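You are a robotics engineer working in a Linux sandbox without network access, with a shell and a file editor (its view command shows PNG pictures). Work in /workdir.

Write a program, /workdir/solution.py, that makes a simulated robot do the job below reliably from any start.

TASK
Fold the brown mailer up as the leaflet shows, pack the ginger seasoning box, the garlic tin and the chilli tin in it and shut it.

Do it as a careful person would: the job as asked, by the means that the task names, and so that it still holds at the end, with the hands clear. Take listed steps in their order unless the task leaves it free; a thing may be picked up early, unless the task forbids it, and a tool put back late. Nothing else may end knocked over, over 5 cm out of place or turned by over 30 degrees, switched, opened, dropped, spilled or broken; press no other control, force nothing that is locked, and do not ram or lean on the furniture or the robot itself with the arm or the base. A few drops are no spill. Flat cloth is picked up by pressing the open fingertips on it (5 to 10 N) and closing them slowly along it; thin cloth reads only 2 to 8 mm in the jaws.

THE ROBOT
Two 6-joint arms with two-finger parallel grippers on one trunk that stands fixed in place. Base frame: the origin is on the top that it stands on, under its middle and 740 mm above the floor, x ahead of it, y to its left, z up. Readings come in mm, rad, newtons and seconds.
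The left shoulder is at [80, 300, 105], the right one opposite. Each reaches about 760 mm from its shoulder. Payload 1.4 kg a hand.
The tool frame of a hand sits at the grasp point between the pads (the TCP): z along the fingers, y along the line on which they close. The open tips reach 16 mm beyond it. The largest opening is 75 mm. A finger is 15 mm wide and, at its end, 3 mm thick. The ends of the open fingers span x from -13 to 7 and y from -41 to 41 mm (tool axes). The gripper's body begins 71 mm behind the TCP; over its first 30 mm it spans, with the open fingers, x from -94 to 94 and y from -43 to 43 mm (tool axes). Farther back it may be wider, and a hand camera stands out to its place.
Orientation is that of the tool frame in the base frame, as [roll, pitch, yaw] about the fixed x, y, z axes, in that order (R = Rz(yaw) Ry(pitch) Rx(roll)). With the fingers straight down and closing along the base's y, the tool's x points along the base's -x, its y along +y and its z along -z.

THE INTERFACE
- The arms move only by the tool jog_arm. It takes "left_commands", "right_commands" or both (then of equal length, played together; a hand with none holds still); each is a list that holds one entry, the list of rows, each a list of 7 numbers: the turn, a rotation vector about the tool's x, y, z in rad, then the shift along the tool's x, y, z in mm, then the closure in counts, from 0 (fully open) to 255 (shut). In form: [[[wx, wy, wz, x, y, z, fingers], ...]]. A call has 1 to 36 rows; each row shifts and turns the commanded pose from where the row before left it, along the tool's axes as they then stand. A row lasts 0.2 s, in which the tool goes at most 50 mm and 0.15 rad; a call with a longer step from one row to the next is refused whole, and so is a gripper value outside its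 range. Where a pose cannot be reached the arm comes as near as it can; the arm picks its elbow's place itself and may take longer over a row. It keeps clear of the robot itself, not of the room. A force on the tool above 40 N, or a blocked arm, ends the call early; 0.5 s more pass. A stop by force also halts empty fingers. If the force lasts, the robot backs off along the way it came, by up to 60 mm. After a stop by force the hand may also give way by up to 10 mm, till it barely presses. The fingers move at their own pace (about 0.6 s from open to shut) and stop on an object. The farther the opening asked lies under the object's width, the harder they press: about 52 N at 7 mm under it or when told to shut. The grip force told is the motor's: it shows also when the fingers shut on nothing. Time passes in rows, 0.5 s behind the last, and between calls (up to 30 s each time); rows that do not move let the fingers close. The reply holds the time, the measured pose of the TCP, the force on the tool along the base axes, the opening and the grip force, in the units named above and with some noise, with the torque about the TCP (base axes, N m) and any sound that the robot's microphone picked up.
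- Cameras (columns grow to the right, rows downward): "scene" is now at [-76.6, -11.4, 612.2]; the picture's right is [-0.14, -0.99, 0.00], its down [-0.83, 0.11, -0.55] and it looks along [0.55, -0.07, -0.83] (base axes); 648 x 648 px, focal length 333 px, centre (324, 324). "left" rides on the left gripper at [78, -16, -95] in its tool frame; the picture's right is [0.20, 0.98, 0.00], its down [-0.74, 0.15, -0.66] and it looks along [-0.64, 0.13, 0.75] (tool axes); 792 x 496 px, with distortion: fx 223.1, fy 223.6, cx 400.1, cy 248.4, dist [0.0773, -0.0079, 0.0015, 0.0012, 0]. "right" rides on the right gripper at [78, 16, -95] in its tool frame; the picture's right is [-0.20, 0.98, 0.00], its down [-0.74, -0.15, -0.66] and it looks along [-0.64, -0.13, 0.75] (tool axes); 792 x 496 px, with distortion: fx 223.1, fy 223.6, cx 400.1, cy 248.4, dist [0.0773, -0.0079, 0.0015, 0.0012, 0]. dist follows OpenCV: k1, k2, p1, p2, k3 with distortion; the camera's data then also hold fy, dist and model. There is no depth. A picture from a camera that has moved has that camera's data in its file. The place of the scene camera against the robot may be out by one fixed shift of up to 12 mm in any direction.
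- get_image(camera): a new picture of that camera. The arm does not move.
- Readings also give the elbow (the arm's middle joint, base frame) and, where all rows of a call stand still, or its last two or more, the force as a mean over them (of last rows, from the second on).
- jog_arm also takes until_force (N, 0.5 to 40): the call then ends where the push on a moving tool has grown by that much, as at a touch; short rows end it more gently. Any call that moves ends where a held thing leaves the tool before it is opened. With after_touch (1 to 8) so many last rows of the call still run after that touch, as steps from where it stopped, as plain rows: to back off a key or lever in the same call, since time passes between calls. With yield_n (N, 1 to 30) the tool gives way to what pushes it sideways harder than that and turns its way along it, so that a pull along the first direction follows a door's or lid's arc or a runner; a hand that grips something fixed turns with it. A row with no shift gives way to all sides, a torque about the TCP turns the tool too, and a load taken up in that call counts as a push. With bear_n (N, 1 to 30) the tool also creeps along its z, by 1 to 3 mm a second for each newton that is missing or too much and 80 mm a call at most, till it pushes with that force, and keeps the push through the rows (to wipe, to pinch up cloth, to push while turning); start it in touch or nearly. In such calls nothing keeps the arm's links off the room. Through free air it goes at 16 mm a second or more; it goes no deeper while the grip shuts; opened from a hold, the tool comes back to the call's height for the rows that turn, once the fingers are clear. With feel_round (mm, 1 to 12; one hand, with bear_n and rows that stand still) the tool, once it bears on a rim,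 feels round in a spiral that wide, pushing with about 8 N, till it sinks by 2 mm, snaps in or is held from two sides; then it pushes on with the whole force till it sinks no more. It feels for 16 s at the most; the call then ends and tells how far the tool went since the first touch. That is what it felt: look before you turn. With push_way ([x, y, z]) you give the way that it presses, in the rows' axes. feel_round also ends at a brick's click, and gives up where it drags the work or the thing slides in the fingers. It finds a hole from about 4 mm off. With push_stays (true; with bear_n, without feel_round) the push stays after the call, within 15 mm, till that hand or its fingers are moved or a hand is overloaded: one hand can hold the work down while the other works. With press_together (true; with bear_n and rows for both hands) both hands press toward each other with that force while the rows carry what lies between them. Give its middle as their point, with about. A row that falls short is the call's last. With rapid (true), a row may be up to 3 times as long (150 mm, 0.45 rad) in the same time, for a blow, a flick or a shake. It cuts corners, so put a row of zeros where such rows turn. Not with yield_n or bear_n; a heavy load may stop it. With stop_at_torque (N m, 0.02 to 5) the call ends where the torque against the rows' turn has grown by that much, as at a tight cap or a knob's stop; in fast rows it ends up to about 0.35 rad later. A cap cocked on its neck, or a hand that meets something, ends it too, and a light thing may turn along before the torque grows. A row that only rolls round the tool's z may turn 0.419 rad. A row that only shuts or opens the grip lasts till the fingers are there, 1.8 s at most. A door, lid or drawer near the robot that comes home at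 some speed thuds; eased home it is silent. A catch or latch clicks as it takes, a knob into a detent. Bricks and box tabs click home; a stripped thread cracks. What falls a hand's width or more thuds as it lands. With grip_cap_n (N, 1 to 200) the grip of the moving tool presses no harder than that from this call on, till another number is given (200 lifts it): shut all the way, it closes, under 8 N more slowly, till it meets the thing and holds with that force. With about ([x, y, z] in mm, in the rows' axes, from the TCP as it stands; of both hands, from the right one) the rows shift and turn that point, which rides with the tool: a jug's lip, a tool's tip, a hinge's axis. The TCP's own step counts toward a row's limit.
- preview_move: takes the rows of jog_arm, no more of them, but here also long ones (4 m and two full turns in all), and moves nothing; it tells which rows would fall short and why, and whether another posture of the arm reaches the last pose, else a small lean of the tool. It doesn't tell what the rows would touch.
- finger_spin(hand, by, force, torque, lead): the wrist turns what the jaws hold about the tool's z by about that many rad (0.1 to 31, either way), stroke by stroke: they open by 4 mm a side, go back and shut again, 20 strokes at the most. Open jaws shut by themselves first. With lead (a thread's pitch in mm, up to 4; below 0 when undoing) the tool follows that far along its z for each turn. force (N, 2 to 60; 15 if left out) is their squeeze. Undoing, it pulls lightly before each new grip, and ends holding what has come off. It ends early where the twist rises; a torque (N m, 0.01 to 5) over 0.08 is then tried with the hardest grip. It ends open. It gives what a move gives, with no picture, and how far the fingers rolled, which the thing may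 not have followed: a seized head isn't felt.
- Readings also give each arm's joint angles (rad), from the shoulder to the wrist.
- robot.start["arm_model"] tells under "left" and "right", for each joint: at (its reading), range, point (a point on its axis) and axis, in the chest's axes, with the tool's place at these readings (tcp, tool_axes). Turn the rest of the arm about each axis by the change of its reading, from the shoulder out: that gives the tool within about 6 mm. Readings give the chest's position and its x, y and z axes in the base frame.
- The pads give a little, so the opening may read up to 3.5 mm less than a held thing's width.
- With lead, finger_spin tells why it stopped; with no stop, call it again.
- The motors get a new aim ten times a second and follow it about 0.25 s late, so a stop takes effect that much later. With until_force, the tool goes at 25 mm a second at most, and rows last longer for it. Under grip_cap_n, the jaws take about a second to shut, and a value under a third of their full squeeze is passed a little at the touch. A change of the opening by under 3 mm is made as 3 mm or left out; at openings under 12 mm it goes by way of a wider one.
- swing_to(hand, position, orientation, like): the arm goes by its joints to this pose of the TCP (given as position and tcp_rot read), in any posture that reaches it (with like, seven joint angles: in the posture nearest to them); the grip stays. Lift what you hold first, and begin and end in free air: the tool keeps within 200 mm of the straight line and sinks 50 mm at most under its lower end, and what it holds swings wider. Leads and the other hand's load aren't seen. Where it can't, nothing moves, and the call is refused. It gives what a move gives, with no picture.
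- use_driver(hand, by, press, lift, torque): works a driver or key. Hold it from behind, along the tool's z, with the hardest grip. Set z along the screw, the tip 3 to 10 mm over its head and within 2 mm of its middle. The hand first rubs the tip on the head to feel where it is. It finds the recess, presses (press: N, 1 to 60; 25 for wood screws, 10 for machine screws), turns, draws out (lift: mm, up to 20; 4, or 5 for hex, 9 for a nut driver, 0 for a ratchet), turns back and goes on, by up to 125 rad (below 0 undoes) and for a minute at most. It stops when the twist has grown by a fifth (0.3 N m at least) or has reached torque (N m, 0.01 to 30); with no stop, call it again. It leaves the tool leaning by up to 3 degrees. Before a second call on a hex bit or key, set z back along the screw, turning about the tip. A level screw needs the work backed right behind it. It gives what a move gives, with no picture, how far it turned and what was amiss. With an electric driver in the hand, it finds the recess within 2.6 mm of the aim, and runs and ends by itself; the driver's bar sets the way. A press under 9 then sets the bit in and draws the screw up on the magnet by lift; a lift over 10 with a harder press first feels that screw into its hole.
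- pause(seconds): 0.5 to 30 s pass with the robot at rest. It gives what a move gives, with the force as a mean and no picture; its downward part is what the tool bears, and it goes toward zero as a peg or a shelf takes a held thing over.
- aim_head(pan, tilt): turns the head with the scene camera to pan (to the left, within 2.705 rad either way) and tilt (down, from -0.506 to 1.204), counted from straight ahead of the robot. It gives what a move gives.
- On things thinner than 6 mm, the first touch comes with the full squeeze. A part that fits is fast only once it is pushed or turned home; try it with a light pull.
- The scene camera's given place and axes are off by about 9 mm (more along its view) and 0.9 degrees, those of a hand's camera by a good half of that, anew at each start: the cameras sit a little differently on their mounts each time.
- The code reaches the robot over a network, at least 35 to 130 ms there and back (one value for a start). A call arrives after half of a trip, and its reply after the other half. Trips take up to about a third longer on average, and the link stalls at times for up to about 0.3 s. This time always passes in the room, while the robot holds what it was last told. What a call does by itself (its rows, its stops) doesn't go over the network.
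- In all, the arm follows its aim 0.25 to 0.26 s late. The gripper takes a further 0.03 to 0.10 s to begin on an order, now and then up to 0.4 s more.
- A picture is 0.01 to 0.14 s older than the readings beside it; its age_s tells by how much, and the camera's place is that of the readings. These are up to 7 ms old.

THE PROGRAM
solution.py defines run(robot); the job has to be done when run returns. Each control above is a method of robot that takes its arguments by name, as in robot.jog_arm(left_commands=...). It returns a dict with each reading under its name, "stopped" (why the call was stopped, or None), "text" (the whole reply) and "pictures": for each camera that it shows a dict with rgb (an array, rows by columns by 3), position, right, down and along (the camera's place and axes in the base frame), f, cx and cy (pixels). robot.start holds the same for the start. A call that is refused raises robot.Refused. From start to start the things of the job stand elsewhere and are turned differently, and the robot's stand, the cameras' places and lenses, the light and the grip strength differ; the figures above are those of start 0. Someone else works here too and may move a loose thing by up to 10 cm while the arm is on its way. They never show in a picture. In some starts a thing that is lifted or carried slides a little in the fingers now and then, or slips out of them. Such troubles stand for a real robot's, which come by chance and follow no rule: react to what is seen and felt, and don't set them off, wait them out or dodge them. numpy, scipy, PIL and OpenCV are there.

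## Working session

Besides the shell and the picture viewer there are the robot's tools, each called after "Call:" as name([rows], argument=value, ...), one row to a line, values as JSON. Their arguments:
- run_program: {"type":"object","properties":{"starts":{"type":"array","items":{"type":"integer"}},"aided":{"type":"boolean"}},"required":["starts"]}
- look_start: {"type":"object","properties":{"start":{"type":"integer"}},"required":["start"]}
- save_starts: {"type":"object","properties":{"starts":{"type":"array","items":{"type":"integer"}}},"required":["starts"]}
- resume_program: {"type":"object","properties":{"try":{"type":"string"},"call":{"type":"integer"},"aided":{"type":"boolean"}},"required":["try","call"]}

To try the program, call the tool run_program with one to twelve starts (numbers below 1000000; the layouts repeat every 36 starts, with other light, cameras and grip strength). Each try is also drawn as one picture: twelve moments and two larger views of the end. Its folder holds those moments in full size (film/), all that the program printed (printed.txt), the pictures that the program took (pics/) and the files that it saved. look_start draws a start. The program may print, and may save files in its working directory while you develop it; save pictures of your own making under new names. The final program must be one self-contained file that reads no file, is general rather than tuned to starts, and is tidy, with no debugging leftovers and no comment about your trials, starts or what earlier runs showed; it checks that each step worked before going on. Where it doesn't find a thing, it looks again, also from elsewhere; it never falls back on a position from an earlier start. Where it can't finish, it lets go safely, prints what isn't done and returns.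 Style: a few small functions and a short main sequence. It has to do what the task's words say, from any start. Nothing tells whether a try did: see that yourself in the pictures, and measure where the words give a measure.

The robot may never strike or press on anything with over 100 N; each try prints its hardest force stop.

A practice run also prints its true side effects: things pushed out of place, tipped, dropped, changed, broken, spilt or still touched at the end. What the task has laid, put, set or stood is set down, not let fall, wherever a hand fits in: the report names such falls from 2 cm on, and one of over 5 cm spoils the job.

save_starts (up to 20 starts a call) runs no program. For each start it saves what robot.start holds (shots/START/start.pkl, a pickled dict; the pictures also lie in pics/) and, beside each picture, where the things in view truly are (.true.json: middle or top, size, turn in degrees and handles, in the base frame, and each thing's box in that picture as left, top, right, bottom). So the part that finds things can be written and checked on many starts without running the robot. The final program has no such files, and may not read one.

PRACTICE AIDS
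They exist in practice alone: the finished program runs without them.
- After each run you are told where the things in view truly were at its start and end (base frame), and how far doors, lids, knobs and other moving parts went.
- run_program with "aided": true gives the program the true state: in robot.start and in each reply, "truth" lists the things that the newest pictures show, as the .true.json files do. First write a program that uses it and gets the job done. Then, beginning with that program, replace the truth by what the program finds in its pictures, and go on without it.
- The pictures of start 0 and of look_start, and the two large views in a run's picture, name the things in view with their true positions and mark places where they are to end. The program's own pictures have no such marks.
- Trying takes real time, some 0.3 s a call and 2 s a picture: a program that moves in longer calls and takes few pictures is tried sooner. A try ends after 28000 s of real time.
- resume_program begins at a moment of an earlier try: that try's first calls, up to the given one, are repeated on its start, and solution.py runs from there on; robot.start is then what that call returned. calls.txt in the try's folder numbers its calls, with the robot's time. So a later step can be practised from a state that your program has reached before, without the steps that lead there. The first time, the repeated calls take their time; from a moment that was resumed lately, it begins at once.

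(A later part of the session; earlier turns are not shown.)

```bash
cd /workdir; cat src/f_skills.py | sed -n 420,680p
```

```text
def hold_rim(rig, box, hand):
    """Presses the box down by the top of a side wall, where the lid passes by."""
    def stance(v, tilt, slant):
        out, back = outward(box, hand), box.way(-1, 0, 0)
        return turn(np.cross(-out, Z), tilt) @ lean(back, slant, -back), box.at(0, -SIDE[hand] * v, 66)

    for v in (93.5, 90, 97):
        touch = press_down(rig, hand, (stance(v, tilt, slant) for tilt in (42, 32) for slant in (0, 15)), 12)
        if touch:
            return touch
        look(rig, box, {})
    raise Failed(f'the {hand} hand does not find the rim')


def lid_at(box, angle, tuck=None):
    """The box with its lid leaning forward by an angle from upright."""
    return box.bent({'lid': angle + 90 - box['back'], 'tuck': box['tuck'] if tuck is None else tuck})


def press_lid(rig, box, hand):
    """The fingertips push the lid forward and down, which takes the wings into the box."""
    arm, out, start = rig.arms[hand], outward(box, hand), box['back'] + box['lid'] - 90

    def path(swivel):
        R = lean(-out, swivel, out)

        def at(angle, clear=0, press=0):
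            state = lid_at(box, angle)
            point = state.at(-212, 0, -clear, 'lid') - box.way(1, 0, 0) * 6 * np.cos(np.radians(angle))
            return arm.pressing(tip_at(point + corner(R), R, SHUT), press * state.way(0, 0, 1, 'lid'), point)

        return ([backed(at(start, 20), 40, Z), at(start, 20)] + [at(a, press=1) for a in np.linspace(start, 77, 9)]
                + [at(60), at(42, 5), backed(at(42, 10), 50, Z)])

    goals = rig.choose(hand, map(path, (20, 30, 40)))
    rig.swing({hand: goals[0]}, 215)
    rig.move({hand: goals[1:11]}, 10, hold=SET)
    rig.leave(hand, goals[11:], 15)


def tuck_in(rig, box, hand):
    """Astride the lid's edge, one fingertip turns the tuck flap in while the other takes the lid down."""
    arm, out, forward = rig.arms[hand], outward(box, hand), box.way(1, 0, 0)
    start = box['back'] + box['lid'] - 90

    def path(swivel):
        def between(rear, front, push=0, press=0):
            R = frame(unit(np.cross(front - rear, box.way(0, -1, 0))) - out * np.tan(np.radians(swivel)), out)
            goal = tip_at((rear + front) / 2 + corner(R), R, np.linalg.norm(front - rear))
            return arm.pressing(goal, -push * forward - press * Z, rear)

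        def astride(angle, tuck, rear, push=0, clear=0):
            state = lid_at(box, angle, tuck)
            return between(state.at(rear - 230, 0, -clear, 'lid'), state.at(-271, 0, -clear, 'tuck'), push, push / 2)

        def on_top(angle, rear, press=0, clear=0):
            point = lid_at(box, angle).at(rear - 230, 0, -clear, 'lid')
            return between(point, point + 70 * forward, 0, press)

        first = astride(start, box['tuck'], 25, clear=6)
        return [backed(first, 45, Z), first, astride(45, 85, 28, 0.5), astride(45, 104, 32, 1.4),
                astride(47, 124, 36, 2.4), astride(58, 123, 40, 2.4), astride(68, 116, 44, 2), on_top(72, 44, 1),
                on_top(78, 30, 2), on_top(85, 20, 3), on_top(91, 18, 8), on_top(88, 18), on_top(88, 18, clear=70)]

    goals = rig.choose(hand, map(path, (20, 30, 40)))
    rig.swing({hand: goals[0]}, 180)
    rig.reach(hand, goals[1:2], 1.5)
    rig.move({hand: goals[2:11]}, 8, hold=2 * SET)
    rig.leave(hand, goals[11:], 12)


# ---------------------------------------------------------------- packing

LOOKOUTS = np.array([(240, 500, 0), (130, 590, 0), (270, 300, 0), (250, 80, 0), (300, 620, 0)], float)


def homeward(point):
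    """Headings for the left hand's camera side at a point, from the easiest on."""
    return np.degrees(np.arctan2(*(base_of('left') - point)[1::-1])) + vec(0, 40, -40, 80, -80, 110, -110)


def look_down(rig, point):
    """A picture that the left hand's camera takes from well above a point."""
    spots = (point + X * ahead for ahead in (0, 50, 100))
    goals = ([backed(tip_at(spot, lean(-heading(side), tilt, heading(side)), OPEN), 180)]
             for spot in spots for tilt in (0, 15, 30) for side in homeward(spot))
    rig.swing({'left': rig.choose('left', goals, avoid=[rig.box], by=10)[0]}, 120, graze=15)
    return rig.view('left')


def seek(rig, name, last=None):
    """Looks for one of the goods: where it was last seen, then all over the table."""
    for point in ([] if last is None else [last]) + [None, *LOOKOUTS]:
        with suppress(Failed):
            found = find_goods(rig.view('scene') if point is None else look_down(rig, point), name)
            if found:
                return found
    raise Failed(f'the {name} is not to be seen')


def seek_board(rig, near):
    """Looks for the board near a point, then all over the table."""
    rig.park('left')
    for point in (None, near, near + (40, -50, 0), *LOOKOUTS):
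        with suppress(Failed):
            board = find_board(rig.view('scene'), near) if point is None else find_board(look_down(rig, point), point)
            if board:
                rig.board = board
                return
    raise Failed('the board is not to be seen')


def drag_board(rig, place):
    """The open fingertips press on the board, where they are clear of the goods, and draw it to a place."""
    arm, (middle, length) = rig.arms['left'], rig.board
    view = rig.view('scene')
    goods = [found[0] for found in (find_goods(view, name) for name in GOODS) if found]

    def room(offset):
        ends = middle + offset + np.outer((-42, 42), heading(length + 90))
        return min((np.linalg.norm(ends - point, axis=1).min() for point in goods), default=0)

    def path(side):
        R = frame(-Z, heading(length + side))

        def at(point, up=0, press=0):
            return arm.pressing(tip_at(point + offset + up * Z, R, OPEN), -press * Z, point + offset)

        return [at(middle, 70), at(middle, 5)] + [at(point, press=17) for point in way] + [at(place, 70)]

    offset = max(np.outer((0, -20, 20), heading(length)), key=lambda offset: min(room(offset), 38))
    near, far = sorted((middle, place), key=lambda point: point[1])
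    round_base = near + (np.clip(min(255, far[0]) - near[0], 0, None), min(15, far[1] - near[1]), 0)
    way = [middle, round_base, (round_base + place) / 2, place]
    goals = rig.choose('left', map(path, (0, 180, 30, -30, 150, -150, 90, -90)), avoid=[rig.box])
    rig.swing({'left': goals[0]})
    rig.reach('left', goals[1:2], 2)
    rig.move({'left': goals[2:3]}, 5)
    rig.move({'left': goals[3:-1]}, 12, hold=1)
    for _ in range(2):
        rig.move({'left': [backed(arm.goal, 1, (place + offset - tips(arm)) * (1, 1, 0))]}, 8, hold=1)
    eased = tip_at(tips(arm) * (1, 1, 0) + BOARD_TOP * Z, goals[0][1], OPEN)
    rig.leave('left', [eased, backed(eased, 70, Z)], 12)
    rig.board = Board(eased[0] - offset - TIP * Z, length)
    seek_board(rig, rig.board.middle)


def push_right(rig, box, by):
    """The left hand's open fingertips push the shut box to the right."""
    out = outward(box, 'left')
    touch = tip_at(box.at(0, -102, 30), lean(-out, 20, out), OPEN)
    end = backed(touch, by, -Y)
    rig.swing({'left': backed(touch, 25, out + 2 * Z)})
    rig.move({'left': [backed(touch, 12, out), touch, end, backed(end, 12, out), backed(end, 25, out + 2 * Z)]}, 15)
    box.state[1] -= by


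def grasp_at(point, camera, tilt, opening):
    """The goal that has the fingertips low on the sides of a thing that stands on a point."""
    R = lean(-heading(camera), tilt, heading(camera))
    return tip_at(point + 5 * Z + corner(R) + 4 * heading(camera), R, opening)


def check_held(rig, name):
    if abs(rig.arms['left'].gap - GOODS[name].width) > 6:
        raise Failed(f'the {name} is not in the hand')


def pick(rig, name, found, tilt):
    """The left hand comes down on one of the goods, looking twice whether it is still there, and lifts it."""
    arm, goods = rig.arms['left'], GOODS[name]

    def path(point, length):
        sides = homeward(point)
        if goods.length > goods.width:
            sides = sorted((length, length + 180), key=lambda side: -np.cos(np.radians(side - sides[0])))
        goals = (grasp_at(point, side, tilt, OPEN) for side in sides)
        return rig.choose('left', ([backed(goal, 70, Z), backed(goal, 26, Z), goal] for goal in goals), avoid=[rig.box], by=4)

    def sighted():
        return find_goods(rig.view('left'), name, rig.board.height_at(found[0]))

    rig.swing({'left': path(*found)[0]})
    found = sighted()
    if not found:
        raise Failed(f'the {name} is not where it was')
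    goals = path(*found)
    rig.swing({'left': goals[0]})
    rig.reach('left', goals[1:2], 1.5)
    if np.linalg.norm((sighted() or found)[0] - found[0]) > 8:
        raise Failed(f'the {name} has been moved')
    rig.reach('left', goals[2:], 2, 12)
    if arm.pose()[0][2] > goals[2][0][2] + 6:
        raise Failed(f'the fingers do not get down beside the {name}')
    rig.play({'left': [(arm.aim, SHUT)]}, hold=5, grip_cap_n=25)
    check_held(rig, name)
    rig.picked = arm.goal
    rig.move({'left': [backed(arm.goal, 28, Z)]}, 12)
    check_held(rig, name)


def over_floor(box, berth, u, v, up):
    """The goal for the left hand, turned as a berth needs it, at some height over a grasp on the box's floor."""
    return backed(grasp_at(box.at(u, v, CARD), box.state[2] + berth.side, berth.lean, SHUT), up, Z)


def put(rig, box, name, berth):
    """The left hand carries what it holds low to the box, over its wall, and sets it down in a berth."""
    def at(v, up):
        return over_floor(box, berth, 0, v, up)

    arm, wide = rig.arms['left'], berth.v + 7 * np.sign(berth.v)
    look(rig, box, {})
    rig.swing({'left': at(-175, 35)}, 50)
    check_held(rig, name)
    rig.move({'left': [at(-175, 78), at(wide, 78)]}, 25)
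    check_held(rig, name)
    rig.reach('left', [at(wide, 36)], 2)
    check_held(rig, name)
    rig.reach('left', [at(wide, 6), at(berth.v, 5)], 2, 10)
    rig.move({'left': [at(berth.v, 0)]}, 5, hold=1)
    check_held(rig, name)
    rig.move({'left': [(*arm.goal[:2], GOODS[name].width + 7)]}, hold=2, grip_cap_n=200)
    rig.picked = None
    rig.leave('left', [(*at(v, 82)[:2], arm.opening) for v in (berth.v, -175)], 20)


def slide(rig, box, berth, start, end):
    """The left hand's fingertips press on a thing that lies in or beside the box, and slide it from a (u, v) to another."""
    def at(place, up):
        return over_floor(box, berth, *place, up)

    def pressed(place):
        return rig.arms['left'].pressing(at(place, 11), -7 * Z, box.at(*place, 20))

    spot = np.clip(start, (-18, -57), (18, 57)) if abs(start[1]) < 90 else start
    end = spot + end - start
    rig.swing({'left': at((0, -175), 78)}, 50)
    rig.move({'left': [at(spot, 78)]}, 25)
    rig.reach('left', [at(spot, 32)], 2)
    rig.move({'left': [at(spot, 12), pressed(spot), pressed(end)]}, 6, hold=2)
    rig.leave('left', [at(end, 12), at(end, 82), at((0, -175), 82)], 15)


def put_back(rig):
    """Sets what the left hand may still carry down where it was taken up."""
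    picked, rig.picked = rig.picked, None
    if picked and rig.arms['left'].gap > 10:
        rig.move({'left': [backed(rig.arms['left'].goal, max(100 - tips(rig.arms['left'])[2], 0), Z)]}, 15)
        rig.swing({'left': backed(picked, 70, Z)})
        rig.move({'left': [picked]}, 8, hold=1)
```

```bash
cd /workdir; cat src/a_geometry.py src/b_arm.py src/e_rig.py
```

```text
"""Folds a roll-end mailer from its flat blank, packs three goods in it and shuts it."""
import re
from collections import namedtuple
from contextlib import suppress

import cv2
import numpy as np
from scipy.ndimage import map_coordinates
from scipy.spatial import cKDTree
from scipy.spatial.transform import Rotation

# ---------------------------------------------------------------- geometry

X, Y, Z = np.eye(3)
HANDS = ('left', 'right')
SIDE = {'left': 1, 'right': -1}
OTHER = {'left': 'right', 'right': 'left'}


class Failed(Exception):
    """A step did not work."""


def vec(*a):
    return np.array(a, float)


def unit(v):
    return v / (np.linalg.norm(v, axis=-1, keepdims=True) + 1e-12)


def rot(v):
    return cv2.Rodrigues(np.asarray(v, float))[0]


def turn(axis, degrees):
    return rot(axis * np.radians(degrees))


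def log(R):
    return Rotation.from_matrix(R).as_rotvec()


def heading(degrees):
    return turn(Z, degrees)[:, 0]


def frame(z, x):
    """Tool axes with the fingers along z and the camera side toward x."""
    z = unit(z)
    y = unit(np.cross(z, x))
    return np.column_stack([np.cross(y, z), y, z])


def solve(residuals, x, scales, robust=slice(None)):
    """Gauss-Newton steps; residuals beyond the scale of a step count for little."""
    for scale in scales:
        r = residuals(x)
        J = np.stack([(residuals(x + d * 1e-3) - r) / 1e-3 for d in np.eye(len(x))], 1)
        w = np.ones(len(r))
        w[robust] = 1 / (1 + (r[robust] / scale) ** 2)
        x = x - np.linalg.solve(J.T @ (J * w[:, None]), J.T @ (w * r))
    return x


# ---------------------------------------------------------------- the arms

Q_LOW = vec(-2.58, -1.535, 0.035, -1.535, 0.035, -2.059)
Q_HIGH = vec(3.01, 2.059, 3.054, 1.535, 3.106, 2.059)
WRIST = vec(-44, 0, -166.3)
UPPER, FORE, FORE_BEND, LINK = 264.0, np.hypot(245, 60), np.arctan2(60, 245), 74.0
FRICTION = np.radians([0.12, 0.2, 0.15, 0.45, 0.55, 0.55])
STIFFNESS = vec(250, 330, 330, 16, 15, 9) * 1000
SAG = 0.2
# Expected size of an arm's errors: joint zeros (deg), tool place at the start (mm), camera mount (mm, deg).
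ARM_ERROR = vec(0.8, 0.8, 0.8, 4, 4, 4, 2.5, 2.5, 2.5, 4, 4, 4, 0.6, 0.6, 0.6)
FINGER_BALLS = np.array([(0, 1, 10, 7), (-5, 5, -8, 13), (-14, 9, -32, 21), (-45, 10, -52, 17), (-72, 10, -58, 14)], float)
BODY_BALLS = np.array([(x, y, -78, 26) for x in (-70, -42, -14) for y in (-24, 24)]
                      + [(78, 16, -96, 20), (40, 12, -110, 10)], float)


def base_of(hand):
    return vec(60, 300 * SIDE[hand], 105)


def ik(hand, p, R):
    """Joint angles for a tool pose, and the least room to a limit (rad; below 0: out of reach)."""
    w = p + R @ WRIST - base_of(hand)
    yaw = np.arctan2(w[1], w[0])
    out, across = vec(np.cos(yaw), np.sin(yaw), 0), vec(-np.sin(yaw), np.cos(yaw), 0)
    z = R[:, 2]
    pitch = np.arctan2(-z[2], z @ out)
    link = out * np.cos(pitch) - Z * np.sin(pitch)
    a, b = (w - LINK * link) @ out - 20, (w - LINK * link)[2]
    r = np.hypot(a, b)
    bend = np.arccos(np.clip((r * r - UPPER ** 2 - FORE ** 2) / (2 * UPPER * FORE), -1, 1))
    q2 = np.arctan2(a, b) - np.arctan2(FORE * np.sin(bend), UPPER + FORE * np.cos(bend))
    q3 = bend + FORE_BEND
    q4 = (pitch - q2 - q3 + 1.5 * np.pi) % (2 * np.pi) - np.pi
    x0 = np.cross(across, link)
    roll = np.arctan2(R[:, 0] @ np.cross(z, x0), R[:, 0] @ x0)
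    s = -SIDE[hand]
    q = vec(s * yaw, q2, q3, q4, np.pi / 2 - s * np.arcsin(np.clip(z @ across, -1, 1)), s * roll)
    return q, min((q - Q_LOW).min(), (Q_HIGH - q).min(), (UPPER + FORE - 8 - r) / 50)


def fk(hand, q):
    """Tool pose for joint angles, and the places of shoulder, elbow and the two wrist joints."""
    s = -SIDE[hand]
    R = rot(Z * s * q[0])
    shoulder = base_of(hand) + R @ X * 20
    R = R @ rot(Y * q[1])
    elbow = shoulder + R @ Z * UPPER
    R = R @ rot(Y * (q[2] - np.pi / 2))
    pitch = elbow + R @ vec(245, 0, 60)
    R = R @ rot(Y * q[3])
    wrist = pitch + R @ X * LINK
    R = R @ rot(-Z * s * (q[4] - np.pi / 2)) @ rot(X * s * q[5]) @ rot(Y * np.pi / 2)
    return wrist - R @ WRIST, R, (shoulder, elbow, pitch, wrist)


class Arm:
    """One arm: its readings, what it was last told, and how its true pose differs from the readings."""

    def __init__(self, hand, start):
        self.hand = hand
        self.read(start)
        self.first = self.q
        self.set_error(np.zeros(15))
        self.forget_aim()
        self.opening = 75.0 if self.gap > 73 else self.gap
        self.spot = 0  # how far from the middle of the front wall the hand holds it
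        picture = start['pictures'][hand]
        p, R = self.told
        self.mount = (R.T @ (vec(*picture['position']) - p),
                      np.array([picture[k] for k in ('right', 'down', 'along')]) @ R)

    def read(self, reply):
        self.gap = reply[self.hand + '_finger_gap']
        self.force = vec(*reply[self.hand + '_wrist_force'])
        self.reading = (vec(*reply[self.hand + '_position']),
                        Rotation.from_euler('xyz', reply[self.hand + '_tcp_rot']).as_matrix())
        self.q = ik(self.hand, *self.reading)[0]

    def set_error(self, error):
        self.error = error
        self.zero = np.radians(error[:6])
        self.shift = (fk(self.hand, self.first)[0] - fk(self.hand, self.first + self.zero)[0]
                      + error[6:9] - 2.5 * Z)

    def forget_aim(self):
        self.told, self.aim, self.slack = self.reading, self.q, False
        self.lead, self.trim = np.zeros(6), np.zeros(6)

    def pose(self, q=None):
        p, R, _ = fk(self.hand, (self.q if q is None else q) + self.zero)
        return p + self.shift, R

    @property
    def goal(self):
        return (*self.pose(self.aim), self.opening)

    def joints(self, p, R):
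        q, room = ik(self.hand, p - self.shift, R)
        q = q - self.zero
        return q, min((q - Q_LOW).min(), (Q_HIGH - q).min(), room + 0.1)

    def pressing(self, goal, force, point):
        """What to ask of the soft joints so that the hand stays at a goal while it pushes at a point."""
        p, R, opening = goal
        q, lever = self.joints(p, R)[0], R.T @ (point - p)
        moved = np.array([a + A @ lever for a, A in map(self.pose, q + 1e-4 * np.eye(6))])
        p, R = self.pose(q + (moved - point) @ force * 1e4 / STIFFNESS)
        return p + SAG * force[2] * Z, R, opening

    def camera_in_tool(self):
        return self.mount[0] + self.error[9:12], self.mount[1] @ rot(np.radians(self.error[12:]))

    def camera(self, q=None):
        """Place of the hand camera and its axes (rows: right, down, along)."""
        (p, R), (place, axes) = self.pose(q), self.camera_in_tool()
        return p + R @ place, axes @ R.T

    def row(self, q, opening):
        """The jog row to the joint angles q, led by the friction of each joint."""
        self.lead = np.clip(self.lead + 4 * (q - self.aim), -FRICTION, FRICTION)
        (p0, R0), (p, R, _) = self.told, fk(self.hand, q + self.lead + self.trim)
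        spin, shift = log(R0.T @ R), R0.T @ (p - p0)
        step = np.r_[spin, shift] / max(1, np.linalg.norm(spin) / 0.148, np.linalg.norm(shift) / 49)
        self.told, self.aim, self.opening = (p0 + R0 @ step[3:], R0 @ rot(step[:3])), q, opening
        return [*map(float, step), int(round(np.clip(255 * (1 - opening / 75), 0, 255)))]

    def balls(self, q, opening):
        """Spheres (x, y, z, radius) that hold the arm and its hand."""
        shoulder, elbow, pitch, wrist = fk(self.hand, q)[2]
        p, R = self.pose(q)
        chain = [shoulder * vec(1, 1, 0), shoulder, elbow, pitch, wrist, p + R @ vec(-44, 0, -110)]
        links = [(*(a + (b - a) * s), 44) for a, b in zip(chain, chain[1:]) for s in np.linspace(0, 1, 7)]
        hand = np.vstack([(FINGER_BALLS + vec(0, opening / 2, 0, 0)) * (1, s, 1, 1) for s in (1, -1)]
                         + [BODY_BALLS * (1, -SIDE[self.hand], 1, 1)])
        return np.vstack([links, np.column_stack([p + hand[:, :3] @ R.T, hand[:, 3]])])


# ---------------------------------------------------------------- moving

TIP = 16.0
OPEN, SHUT = 75.0, 0.0
DETOURS = np.array([(0, 0, 0), (0, 0, 50), (0, 50, 0), (0, 50, 50), (60, 0, 20), (-40, 40, 0), (0, 0, 100), (0, 100, 0),
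                    (0, 90, 90), (50, 50, 50), (-40, 90, 40), (100, 0, 60), (30, -60, 50)], float)


def lean(toward, degrees, camera):
    """Tool axes: fingers down with the camera on the given side, then leant to point toward a way."""
    return turn(unit(np.cross(toward, Z)), degrees) @ frame(-Z, camera)


def tip_at(point, R, opening, finger=0):
    """The goal that puts one fingertip (+1, -1: on that side of the tool's y; 0: their middle) at a point."""
    return point - R @ vec(0, finger * opening / 2, TIP), R, opening


class Rig:
    """The robot, moved in true poses."""

    def __init__(self, robot):
        self.robot = robot
        self.arms = {hand: Arm(hand, robot.start) for hand in HANDS}
        self.box = self.board = None
        self.holder = None  # the hand that has the front wall
        self.picked = None  # the goal at which the left hand took up what it carries
        self.wall = -np.inf
        self.sightings = []
        self.scene_error = np.zeros(3), np.eye(3)
        self.clicks = 0

    def take(self, reply):
        for arm in self.arms.values():
            arm.read(reply)
        self.clicks += reply['text'].count('click')
        return reply

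    def recover(self, reply):
        """After a stop the robot aims near where it is; a swing on the spot makes that aim known."""
        for hand, arm in self.arms.items():
            arm.told, arm.slack = arm.reading, True
            try:
                self.robot.swing_to(hand=hand, position=reply[hand + '_position'],
                                    orientation=reply[hand + '_tcp_rot'], like=reply[hand + '_joint angles'])
            except self.robot.Refused:
                pass

    def play(self, plans, hold=0, **options):
        """Runs each hand's list of (joint angles, opening). Gives why it ended early, or None."""
        done, count = 0, max(map(len, plans.values())) + hold
        while done < count:
            batch = range(done, min(done + 36, count))
            slack = {hand: [(arm.aim, arm.opening)] for hand, arm in self.arms.items() if arm.slack}
            rows = {hand + '_commands': [[self.arms[hand].row(*plan[min(i, len(plan) - 1)]) for i in batch]]
                    for hand, plan in {**slack, **plans}.items()}
            reply = self.take(self.robot.jog_arm(**rows, **options))
            stopped, done = reply['stopped'], batch.stop
            for arm in self.arms.values():
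                arm.slack = False
            if stopped:
                self.recover(reply)
            if stopped and 'left the tool' in stopped:
                row = re.search(r'row (\d+)', stopped)
                done = min(batch.start + int(row[1]) if row else done, count - 1)
            elif stopped or 'out of reach' in reply['text']:
                for hand in plans:
                    self.arms[hand].forget_aim()
                return stopped or 'out of reach'
        return None

    def move(self, paths, pace=30, **options):
        """Takes each hand through its goals (place, axes, opening) in straight lines, pace mm to a row."""
        plans = {hand: [] for hand in paths}
        last = {hand: self.arms[hand].goal for hand in paths}
        for goals in zip(*paths.values()):
            steps = {hand: (p - last[hand][0], log(last[hand][1].T @ R), opening - last[hand][2])
                     for hand, (p, R, opening) in zip(paths, goals)}
            count = 1 + int(max(max(np.linalg.norm(shift), 330 * np.linalg.norm(spin), abs(change) / 2)
                                for shift, spin, change in steps.values()) / pace)
            for hand, (shift, spin, change) in steps.items():
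                p, R, opening = last[hand]
                for s in np.arange(1, count + 1) / count:
                    q, room = self.arms[hand].joints(p + shift * s, R @ rot(spin * s))
                    if room < 0:
                        raise Failed(f'the {hand} arm cannot reach {np.round(p + shift * s)}')
                    plans[hand].append((q, opening + change * s))
            last = dict(zip(paths, goals))
        return self.play(plans, **options)

    def leave(self, hand, goals, pace=30, **options):
        """Takes a hand away from the work, and goes on more slowly after a stop."""
        for slower in (1, 2, 3):
            if not self.move({hand: goals}, pace / slower, **options):
                return
        raise Failed(f'the {hand} hand is caught')

    def gaps(self, hand, plan, things):
        """How far the arm stays from some things, and from the wall beside the table, at each step of a plan."""
        balls = np.array([self.arms[hand].balls(*step)[7:] for step in plan])
        points = cKDTree(np.vstack([[-1000 * Z]] + [thing.cloud() for thing in things if thing]))
        return (np.minimum(points.query(balls[..., :3])[0], balls[..., 1] - self.wall) - balls[..., 3]).min(1)

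    def route(self, hand, goal, floor, detour):
        """A plan by the joints that is shifted by a detour on its way, and how much nearer it comes to things."""
        arm, (p, R, opening) = self.arms[hand], goal
        p0, R0, _ = last = arm.goal
        corners, room = zip(*(arm.joints(*pose) for pose in ((p0 + detour, R0), (p + detour, R), (p, R))))
        if room[-1] < 0:
            raise Failed(f'the {hand} arm cannot reach {np.round(p)}')
        corners = [arm.aim, *corners]
        fine = [arm.pose(a + (b - a) * s) for a, b in zip(corners, corners[1:])
                for s in np.linspace(0, 1, 2 + int(60 * abs(b - a).max()))]
        for place, _ in fine:
            place[2] = max(place[2], min(floor, p[2], p0[2]))
        plan = []
        for (place, axes), (ahead, then) in zip(fine, fine[1:]):
            if np.linalg.norm(ahead - last[0]) > 36 or np.linalg.norm(log(then.T @ last[1])) > 0.115:
                plan.append((arm.joints(place, axes)[0], opening))
                last = place, axes
        plan.append((corners[-1], opening))
        gaps = np.minimum(20, self.gaps(hand, [(arm.aim, arm.opening), *plan], (self.box, self.board)))
        return plan, min(gaps) - min(gaps[0], gaps[-1]) - 100 * (detour.any() and min(room) < 0.02)

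    def swing(self, goals, floor=60, graze=np.inf):
        """Takes each hand to its goal round what is in the way, with the tool no lower than floor.

        It does not set out on a way that comes more than graze nearer to things than its ends do."""
        plans = {}
        for hand, goal in goals.items():
            routes = []
            for detour in DETOURS * (1, SIDE[hand], 1):
                plan, gap = self.route(hand, goal, floor, detour)
                if gap > max((best for _, best in routes), default=-np.inf):
                    free = self.allows(hand, [q for q, _ in plan[::-1 - len(plan) // 30][::-1]])
                    routes.append((plan, gap - 200 * (not free)))
                if routes[-1][1] > -2:
                    break
            plans[hand], gap = max(routes, key=lambda route: route[1])
            if gap < -graze:
                raise Failed(f'the {hand} arm finds no free way')
            self.arms[hand].trim /= 2
        if self.play(plans, hold=1):
            raise Failed('an arm has met something on its way')

    def reach(self, hand, goals, tolerance, pace=15):
        """Moves a hand through free air, and pushes its joints the last bit to their aim."""
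        arm = self.arms[hand]
        if self.move({hand: goals}, pace, hold=2) and np.linalg.norm(arm.pose()[0] - goals[-1][0]) > 12:
            raise Failed(f'the {hand} hand does not get to its place')
        for _ in range(3):
            (p, R), (aim, axes, _) = arm.pose(), arm.goal
            if np.linalg.norm(p - aim + TIP * (R - axes)[:, 2]) < tolerance or np.linalg.norm(arm.force) > 9:
                break
            arm.trim = np.clip(arm.trim + 0.8 * (arm.aim - arm.q), -0.03, 0.03)
            self.play({hand: [(arm.aim, arm.opening)]}, hold=1)

    def allows(self, hand, joints):
        """Whether the robot lets the arm take these joint angles one after another."""
        arm = self.arms[hand]
        lead_in = np.linspace(arm.aim, joints[0], 2 + int(abs(joints[0] - arm.aim).max() / 1.3))[1:-1]
        poses = [arm.told] + [fk(hand, q)[:2] for q in (*lead_in, *joints)]
        rows = [[*map(float, log(R0.T @ R)), *map(float, R0.T @ (p - p0)), 128]
                for (p0, R0), (p, R) in zip(poses, poses[1:])]
        short = re.search(r'short: row [\d, ]*?(\d+) \(', self.robot.preview_move(**{hand + '_commands': [rows]})['text'])
        return not short or int(short[1]) <= len(lead_in)

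    def can(self, hand, goals, margin=0.04, avoid=None, by=-3):
        """Whether the arm can take these poses, off its joints' ends and clear of the robot, the wall and the board."""
        joints, room = zip(*(self.arms[hand].joints(p, R) for p, R, _ in goals))
        plan = [(q, opening) for q, (_, _, opening) in zip(joints, goals)]
        return (min(room) > margin and min(self.gaps(hand, plan, avoid or [self.board])) > by
                and self.allows(hand, joints))

    def choose(self, hand, paths, **demands):
        """The first of some paths that the arm can follow."""
        for goals in paths:
            if self.can(hand, goals, **demands):
                return goals
        raise Failed(f'the {hand} arm finds no way to reach the place')

    def view(self, camera):
        picture = self.robot.get_image(camera=camera)['pictures'][camera]
        if camera in HANDS:
            return View(picture, *self.arms[camera].camera(), self.arms.values())
        shift, twist = self.scene_error
        axes = np.array([picture[k] for k in ('right', 'down', 'along')])
        return View(picture, picture['position'] + shift, twist @ axes, self.arms.values())

    def aim_head(self, point):
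        self.take(self.robot.aim_head(pan=float(np.arctan2(point[1], point[0] + 100)), tilt=float(
            np.clip(np.arctan2(610, np.hypot(point[0] + 80, point[1])), 0, 1.2))))

    def park(self, *hands):
        self.swing({hand: (vec(300, 300 * SIDE[hand], 300), lean(X, 45, -X), OPEN) for hand in hands}, 150)


# ---------------------------------------------------------------- calibrating

def survey_poses(rig, hand, box, count):
    """Poses with widely differing wrist angles from which the hand camera sees the blank."""
    arm, random, found, chosen = rig.arms[hand], np.random.default_rng(0), [], []
    middle = box.middle + Y * SIDE[arm.hand] * np.clip(-SIDE[arm.hand] * box.middle[1] - 100, 0, 150)
    for _ in range(4000):
        p = middle + random.uniform((-90, -160, 80), (120, 160, 190))
        R = lean(heading(random.uniform(0, 360)), random.uniform(0, 48), heading(random.uniform(0, 360)))
        q, room = arm.joints(p, R)
        place, axes = arm.camera(q)
        wrist = p + R @ WRIST
        if (room > 0.2 and q[1] > -0.2 and axes[2, 2] < -0.5 and wrist[1] * SIDE[arm.hand] > -60
                and min(np.hypot(*point[:2]) for point in (p, place, wrist)) > 160
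                and np.hypot(*(wrist - base_of(arm.hand))[:2]) > 170
                and np.linalg.norm(place - axes[2] * place[2] / axes[2, 2] - middle) < 110):
            found.append((q, (p, R, OPEN)))
    while found and len(chosen) < count:
        found.sort(key=lambda a: min((np.linalg.norm(a[0] - b[0]) for b in chosen), default=0))
        q, goal = found.pop()
        if rig.can(hand, [goal], avoid=(box, rig.board), by=20):
            chosen.append((q, goal))
    return [goal for _, goal in sorted(chosen, key=lambda a: a[0][5])]


def adjust(rig, box):
    """Fits both arms' errors and the blank's place to where the hand cameras found themselves."""
    places = 1 + max(sighting[0] for sighting in rig.sightings)

    def residuals(x):
        for arm, error in zip(rig.arms.values(), x[:30].reshape(2, 15)):
            arm.set_error(error)
        parts = [x[:30] / np.tile(ARM_ERROR, 2)]
        for index, hand, q, state, place, axes in rig.sightings:
            shift = x[30 + 3 * index:][:3]
            middle, R = vec(*state[:2], 0), turn(Z, shift[2])
            p, A = rig.arms[hand].camera(q)
            parts += [(middle + R @ (place - middle) + vec(*shift[:2], 0) - p) / 0.9,
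                      np.degrees(log(A.T @ axes @ R.T)) / 0.3]
        return np.concatenate(parts + [x[30:] / 50])

    x = solve(residuals, np.zeros(30 + 3 * places), (100, 10, 4, 2, 2), slice(30, None))
    box.state[:3] = rig.sightings[-1][3][:3] + x[-3:]
    return np.median(abs(residuals(x)[30:]))


def survey(rig, box, hand, count, index):
    """Looks at the blank from several poses of a hand. Gives where the camera found itself each time."""
    sightings = []
    for goal in survey_poses(rig, hand, box, count):
        rig.swing({hand: goal}, 100)
        share, place, axes = locate_camera(rig.view(hand), box.state)
        if share > 0.7:
            sightings.append((index, hand, rig.arms[hand].q, box.state.copy(), place, axes))
    rig.park(hand)
    return sightings


def calibrate(rig, box, hands, count=7):
    """Learns the errors of the arms and the cameras on the blank. Tells whether it lay still and was seen well."""
    index = 1 + max((sighting[0] for sighting in rig.sightings), default=-1)
    before = fit_blank(rig.view('scene'), box.state)[0]
    found = [survey(rig, box, hand, count, index) for hand in hands]
    if min(map(len, found)) < count // 2 or any(abs(fit_blank(rig.view('scene'), box.state)[0] - before)[:3] > (4, 4, 1.5)):
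        return False
    rig.sightings += sum(found, [])
    if adjust(rig, box) > 2:
        raise Failed('the pictures of the blank do not agree')
    rig.scene_error = np.zeros(3), np.eye(3)
    view = rig.view('scene')
    place, axes = view.place, view.axes
    share = fit([view], box.state, np.zeros(19), (9, 0.9), (20, 10, 6, 4, 3))[1]
    rig.scene_error = view.place - place, view.axes @ axes.T
    return share > 0.6


def look(rig, box, doubts, *hands):
    """Measures the mailer anew. The doubts give, for creases that were worked, the least, likely and most angle.

    Where the likely state fits badly, it is sought farther off, as it was before, and with its walls in doubt."""
    def measured(start, sought, shift):
        return measure([rig.view(camera) for camera in ('scene', *hands)], start, sought, shift)

    expected = box.bent({name: likely for name, (_, likely, _) in doubts.items() if name not in box.locked})
    ranges = {name: (low, high) for name, (low, _, high) in doubts.items()}
    loose = {name: (max(box[name] - 45, -25), min(box[name] + 45, 110)) for name in ('front', 'back', 'lid')}
    state, share, matched = measured(expected, ranges, 25)
    for search in ((box, ranges, 120), (expected, ranges, 120), (expected, {**loose, **ranges}, 25)):
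        if share < 0.7:
            other = measured(*search)
            if other[1] > share + 0.09 and other[2] > 1.1 * matched:
                state, share, matched = other
    if share < 0.45:
        raise Failed('the mailer does not look as it should')
    box.state = state
```

```bash
cd /workdir; cat spy.py; cat tools/l.sh; W=170 tools/l.sh 55_167 'raise_back_wall' 'fold_ears' | head -70
```

```text
"""Development harness: logs every call, keeps pictures with their arm states, checkpoints."""
import os, sys, pickle, time, traceback, copy
import lib
from lib import *
np.set_printoptions(precision=1,suppress=True,linewidth=220)
import re
_m=re.search(r'start(\d+)',os.getcwd()); START=int(_m.group(1)) if _m else -1
Box.locked=frozenset()
def I(v): return '('+','.join(str(int(round(x))) for x in v)+')'
TN={'front wall':'front','back wall':'back','lid':'lid','tuck flap':'tuck'}
for s,n in(('right','+'),('left','-')):
    TN.update({s+' front ear':'front ear'+n,s+' back ear':'back ear'+n,s+' outer wall':'outer'+n,s+' wall top':'top'+n,s+' inner wall':'inner'+n,s+' lid wing':'wing'+n,s+' wing':'wing'+n})
SH={n:(''.join(w[0] for w in n.rstrip('+-').split()) if 'ear' in n else n.rstrip('+-')[:2])+(n[-1] if n[-1] in '+-' else '') for n in NAMES}
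class Spy:
    def __init__(s,robot):
        s.robot=robot; s.start=robot.start; s.Refused=robot.Refused; s.n=0; s.truth={}; s.fresh=set(); s.raw=open('raw.pkl','ab'); s.rig=None; s.clock=0; s.f=open('log.txt','a'); s.note(s.start); s.t0=time.time()
    def note(s,r):
        if r.get('truth') is not None:
            s.fresh={TN.get(t['name'].replace('brown mailer ','')) for t in r['truth']}
            for t in r['truth']: s.truth[t['name'].replace('brown mailer ','')]=t
        s.clock=r.get('clock',s.clock)
    def __getattr__(s,name):
        def call(**k):
            r=getattr(s.robot,name)(**k); s.n+=1; s.note(r)
            pickle.dump((s.n,name,k,{a:b for a,b in r.items() if a!='pictures'},{h:(a.told,a.aim) for h,a in s.rig.arms.items()} if s.rig else None),s.raw); s.raw.flush()
            extra=[l[:150] for l in r['text'].split('\n') if l and not l.startswith(('clock','left_','right_','chest','head pan')) and 'joints allow' not in l and 'stops so far' not in l and 'as much as was asked' not in l and 'picture' not in l.lower()[:40] and not l.startswith('stopped in')]
            if extra and name!='get_image' and not r['text'].startswith('every') and 'joint 6' not in r['text']: s.log('   TEXT',extra)
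            return r
        return call
    def log(s,*a): print(*a,file=s.f,flush=True)
    def true_state(s):
        b=s.truth.get('brown mailer'); st=np.zeros(19)
        if b: st[:3]=*b['centre'][:2],b['yaw']-90
        for n,t in s.truth.items():
            if n in TN and 'now' in t: st[2+NAMES.index(TN[n])]=t['now']
        return st
    def ang(s):
        b=s.truth.get('brown mailer')
        if not b: return ''
        return f"T{I(b['centre'])}{(b['yaw']-90)%360:.0f}"+(f" t{b['tilt']}" if b['tilt'] else '')+' '+show(s.true_state(),s.fresh)
def show(st,fresh=NAMES): return ' '.join(f"{SH[n]}{'=' if n in fresh else '?'}{a:.0f}" for n,a in zip(NAMES[1:],st[3:]) if abs(a)>1.4)
class DRig(Rig):
    tag=''; loud=True
    def play(s,plans,**k):
        goal={h:s.arms[h].pose(p[-1][0])[0] for h,p in plans.items()}
        r=Rig.play(s,plans,**k)
        if s.loud or r:
            o=f"#{s.robot.n} {s.tag}"
            for h in plans:
                a=s.arms[h]; p,R=a.pose(); o+=f" {h[0].upper()}{I(p+R[:,2]*TIP)} e{I(p-goal[h])} F{I(a.force)} g{a.gap:.0f}"
            s.robot.log(o,'STOP '+r[:60] if r else '','|',s.robot.ang())
        return r
    def view(s,camera):
        v=Rig.view(s,camera); os.makedirs('v',exist_ok=True)
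        w=copy.copy(v); w.light=w.brown=None; w.rgb=cv2.imencode('.png',v.rgb)[1]; w.hidden=cv2.imencode('.png',v.hidden)[1]
        w.truth=s.robot.true_state(); w.all=dict(s.robot.truth); w.camera=camera; w.tag=s.tag; w.arms=copy.deepcopy(s.arms); w.box=copy.deepcopy(getattr(s,'box',None))
        pickle.dump(w,open(f'v/{s.robot.n:04d}.pkl','wb'))
        return v
    def say(s,*a): s.robot.log(f'#{s.robot.n} t={s.robot.clock:.0f}',*a,'|',s.robot.ang())
    def mark(s,name):
        d={k:v for k,v in s.__dict__.items() if k not in('robot','move')}
        pickle.dump((d,s.robot.n,s.robot.truth),open(f'mark_{name}.pkl','wb')); s.say('MARK',name)
def load_view(f):
    w=pickle.load(open(f,'rb')); hid=cv2.imdecode(w.hidden,0)
    v=View(dict(rgb=cv2.imdecode(w.rgb,1),f=w.f[0],fy=w.f[1],cx=w.centre[0],cy=w.centre[1],dist=w.lens),w.place,w.axes,w.arms.values())
    for k in('truth','all','camera','tag','arms','box'): setattr(v,k,getattr(w,k))
    return v
def begin(robot,mark=None):
    spy=Spy(robot)
    if mark:
        d,n,truth=pickle.load(open(mark,'rb')); rig=DRig.__new__(DRig); rig.__dict__.update(d); rig.robot=spy; spy.n=n; spy.truth={**truth,**spy.truth}
    else: rig=DRig(spy)
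    spy.rig=rig
    return rig
def guarded(f):
    def run(robot):
        try: f(robot)
        except Exception: print(traceback.format_exc()[-700:])
    return run
def draw(view,state,k=1,mask=.0):
    im=(view.rgb*(1-mask*view.hidden[...,None])).astype(np.uint8); im=cv2.resize(im,None,fx=k,fy=k,interpolation=cv2.INTER_CUBIC)
    if state is not None:
        _,_,px,_,oc=outline(view,state)
        for p,o in zip(px,oc): cv2.circle(im,tuple(np.int32(((p+.5)*k-.5)*16).tolist()),14,(0,80,255) if o else (255,0,0),-1,cv2.LINE_AA,4)
    return im
def resume(robot,mark):
    rig=begin(robot,mark)
    for a in rig.arms.values():
        if not hasattr(a,'trim'): a.trim=np.zeros(6)
        if not hasattr(a,'slack'): a.slack=False
    rig.clicks=0
    if not hasattr(rig,'off'):
        rig.off=rig.box.state[:3]-rig.robot.true_state()[:3]; rig.off[2]=(rig.off[2]+180)%360-180
        if getattr(lib,'DRY',0): rig.off*=0
    if getattr(lib,'DRY',0):
        for h,a in rig.arms.items(): robot.P[h]=[*a.told,a.opening]
    return rig
def sync(rig,box,cam='scene'):
    if cam: rig.view(cam)
    if getattr(lib,'DRY',0): return True
    box.state[:]=rig.robot.true_state(); box.state[:3]+=rig.off; box.state[2]%=360
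    return True
def stepwise(rig,pics=()):
    mv=DRig.move; n=[0]
    def move(paths,pace=30,**k):
        (h,gs),=paths.items()
        for x in gs:
            r=mv(rig,{h:[x]},pace,**(k if x is gs[-1] else {a:b for a,b in k.items() if a!='hold'})); n[0]+=1
            if n[0] in pics: rig.view('scene')
        return r
    rig.move=move

STAGES=['_'.join((s[0].__name__,)+s[1:])+'2'*(s in lib.STEPS[:i]) for i,s in enumerate(lib.STEPS)]
def instrument(rig):
    """tags every skill and logs what the looks give against the truth"""
    def wrap(name):
        f=getattr(lib,name)
        def g(*a,**k):
            old,loud=rig.tag,rig.loud; rig.tag=name; rig.loud=loud and name not in('calibrate','stand_by','look_down')
            try: r=f(*a,**k)
            finally: rig.tag,rig.loud=old,loud
            if name=='calibrate': rig.say('CAL',rig.box.state[:3],*[a.error for a in rig.arms.values()],rig.scene_error[0],len(rig.sightings))
            if name in('pick','put','slide','latch_side'): rig.say('RESULT',name,r,things(rig))
            return r
        setattr(lib,name,g)
    for n in 'calibrate withdraw lever carry fold_back grip_front hold_front free_hands release_front fold_front_ear fold_back_ear raise_back raise_side roll_over latch_side fold_tuck fold_wing hold_rim tuck_in press_lid pick put slide drag_board look_down stand_by push_right'.split():
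        if hasattr(lib,n): wrap(n)
    lib.print=lambda *a:(print(f'#{rig.robot.n}',*a),rig.say('PRINT',*a))
    m=lib.measure
    def measure(views,box,doubts,shift=25):
        st,share,good=m(views,box,doubts,shift); T=rig.robot.true_state(); d=st-T; d[2]=(d[2]+180)%360-180
        rig.say(f'LOOK s{shift} {share:.2f} d{I(d[:3])}',' '.join(f'{SH[n]}:{a:.0f}/{t:.0f}' for n,a,t in zip(NAMES[1:],st[3:],T[3:]) if n in doubts or abs(a-t)>6))
        return st,share,good
    lib.measure=measure
    for n in('find_goods','find_board','find_table_edge','find_packed','looks_shut'):
        def g(*a,f=getattr(lib,n),n=n):
            r=f(*a); rig.robot.log(f'#{rig.robot.n} FIND',n,a[1] if n=='find_goods' else a[2] if n=='find_packed' else '',(I(r[0]),round(r[1])) if isinstance(r,tuple) else r,things(rig)); return r
        setattr(lib,n,g)
def provoke(rig,drops):
    """practice only: lets a thing go once at (u, v, up), to try the recovery. drops = {name: (u, v, up)}"""
    put=lib.put
    def g(rig,box,name,berth):
        if name not in drops: return put(rig,box,name,berth)
        u,v,up=drops.pop(name); at=lambda u,v,up:over_floor(box,berth,u,v,up)
        lib.look(rig,box,{}); rig.swing({'left':at(0,-175,35)},50); rig.move({'left':[at(0,-175,78),at(u,v,78),at(u,v,up)]},25,hold=2)
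        rig.move({'left':[(*at(u,v,up)[:2],GOODS[name].width+8)]},hold=2,grip_cap_n=200); rig.move({'left':[at(u,v,85)]},15,hold=3)
        rig.say('PROVOKED',name,things(rig)); raise Failed('provoked')
    lib.put=g
def things(rig): return ' '.join(f"{k[:2] if 'board' not in k else 'B'}{I(v['centre'])}{v['yaw']:.0f}"+(f"t{v['tilt']}" if v['tilt'] else '') for k,v in rig.robot.truth.items() if any(w in k for w in('ginger','garlic','chilli','board')))
def job(robot,marks=None,last='tidy',drops={}):
    """the whole job, or from a stage's mark on: marks = {start: (try, stage)}"""
    first=marks[START][1] if marks and START in marks else None
    rig=begin(robot,f'/workdir/runs/{marks[START][0]}/mark_{first}.pkl' if first else None); instrument(rig); provoke(rig,dict(drops.get(START,{})))
    try:
        if not first: rig.site=Site(); rig.tag='ready'; lib.get_ready(rig)
        for name in STAGES[STAGES.index(first or STAGES[0]):STAGES.index(last)+1]:
            rig.tag=name; rig.mark(name); lib.attempt(rig,rig.site,*lib.STEPS[STAGES.index(name)])
        rig.mark('end'); print('DONE',round(rig.robot.clock))
    except (Failed,robot.Refused) as why: print('FAILED',rig.tag,rig.robot.n,why); rig.say('FAILED',why); rig.mark('failed'); guarded(lambda _:lib.free_hands(rig))(0)
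    except Exception: print(traceback.format_exc()[-500:]); rig.say('CRASH',traceback.format_exc())
#!/bin/bash
# l.sh RUN_START [from-pattern] [to-pattern] : compact log
f=$(ls -d /workdir/runs/0${1%_*}_start${1#*_} 2>/dev/null || ls -d /workdir/runs/${1%_*}_start${1#*_})/log.txt
grep -v TEXT $f | sed -n "/${2:-.}/,/${3:-NEVER}/p" | sed -E 's/ (fe|be|ou|to|in)[+-][=?](8[6-9]|9[0-3])//g; s/ (fr|ba)[=?](89|90|91)//g' | cut -c1-${W:-190}
#170 t=235 MARK raise_back_wall | T(241,37,2)179 fr?64
#174 fold_back R(186,4,109) e(-1,-3,-1) F(1,0,1) g0  | T(241,37,2)179 fr=64
#175 fold_back R(218,33,11) e(0,-3,-2) F(0,-2,1) g0  | T(241,37,2)179 fr=64
#176 fold_back R(218,36,12) e(0,0,-1) F(0,2,1) g0  | T(241,37,2)179 fr=64
#177 fold_back R(213,33,-1) e(13,33,23) F(-4,-5,24) g0  | T(242,38,2)179 fr=62
#179 fold_back L(389,176,77) e(-2,1,0) F(1,0,0) g70  | T(242,38,2)179 fr=62
#180 fold_back L(391,177,16) e(0,2,-1) F(0,0,1) g70  | T(242,38,2)179 fr=62
#181 fold_back L(387,110,16) e(-2,1,-1) F(2,2,-1) g70  | T(242,38,2)179 fr=62 wi-=2
#182 fold_back L(265,121,84) e(5,0,3) F(4,1,2) g20  | T(242,38,2)179 fr=62 ba=106 li=4 wi-=3
#183 fold_back L(278,123,86) e(13,1,2) F(1,-3,0) g3  | T(242,38,2)179 fr=62 ba=105 li=-3 wi-=-3
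#184 fold_back L(266,121,82) e(17,-1,4) F(1,6,8) g3  | T(242,38,2)179 fr=62 ba=113 li=-9 wi-=-9
#185 fold_back L(265,122,81) e(13,-5,9) F(0,9,14) g3  | T(242,38,2)179 fr=62 ba=116 li=-11 wi-=-9
#186 fold_back R(220,37,13) e(3,1,2) F(0,1,-2) g0  | T(242,37,2)179 fr=62 ba=115 li=-11 wi-=-9
#187 fold_back R(183,9,130) e(0,6,2) F(2,0,-1) g0  | T(236,35,2)177 fr=62 ba=110 li=-6 wi-=-7
#191 fold_back L(236,120,63) e(11,-18,23) F(0,0,9) g3  | T(234,34,2)177 fr=62 ba=135 li=-11 wi-=-17
#192 fold_back L(228,120,54) e(14,-23,28) F(-3,3,16) g4  | T(233,33,2)177 fr=62 ba=141 li=-10 be-=-9 wi-=-19
#193 fold_back L(228,120,51) e(17,-27,30) F(-2,0,16) g4  | T(233,32,2)176 fr=62 ba=144 li=-12 be-=-15 wi-=-20
#194 fold_back L(227,121,49) e(20,-30,33) F(-5,-2,18) g4  | T(233,32,2)176 fr=62 ba=145 li=-14 be-=-20 wi-=-21
#195 fold_back L(225,123,46) e(22,-33,34) F(-3,-3,19) g4  | T(233,33,2)176 fr=62 ba=147 li=-16 be-=-24 wi-=-20
#196 fold_back L(224,123,44) e(25,-38,37) F(0,-1,17) g4  | T(233,33,2)176 fr=62 ba=148 li=-17 be-=-28 wi-=-21
#197 fold_back L(225,123,44) e(25,-38,37) F(1,-4,13) g4  | T(233,33,2)176 fr=62 ba=151 li=-19 be-=-38 wi-=-21
#198 fold_back L(297,124,89) e(1,2,-2) F(-2,-1,-1) g3  | T(256,32,4)184 t1 fr=62 ba=98 li=-5 be-=-18 wi-=-3
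#198 t=299 PRINT Trying the back again: the left arm cannot reach [299. 239.  98.] | T(256,32,4)184 t1 fr=62 ba=98 li=-5 be-=-18 wi-=-3
#200 withdraw L(293,171,141) e(0,-1,1) F(0,-1,0) g23  | T(252,35,2)187 fr?62 li=-5 be-=-18 wi-=-7
#205 t=305 LOOK s25 0.17 d(22,-118,2) ba:18/84 li:-3/-5 be+:-39/0 be-:-14/-18 wi-:2/33 | T(248,161,7)189 t3 fr=61 ba=84 li=-5 be-=-18 wi-=33
#207 t=305 LOOK s120 0.74 d(4,0,0) ba:85/84 li:-6/-5 be+:-17/0 be-:-21/-18 wi-:3/33 | T(248,162,7)189 t3 fr=61 ba=84 li=-5 be-=-18 wi-=33
#207 t=305 MARK fold_ears_right | T(248,162,7)189 t3 fr=61 ba=84 li=-5 be-=-18 wi-=33
```

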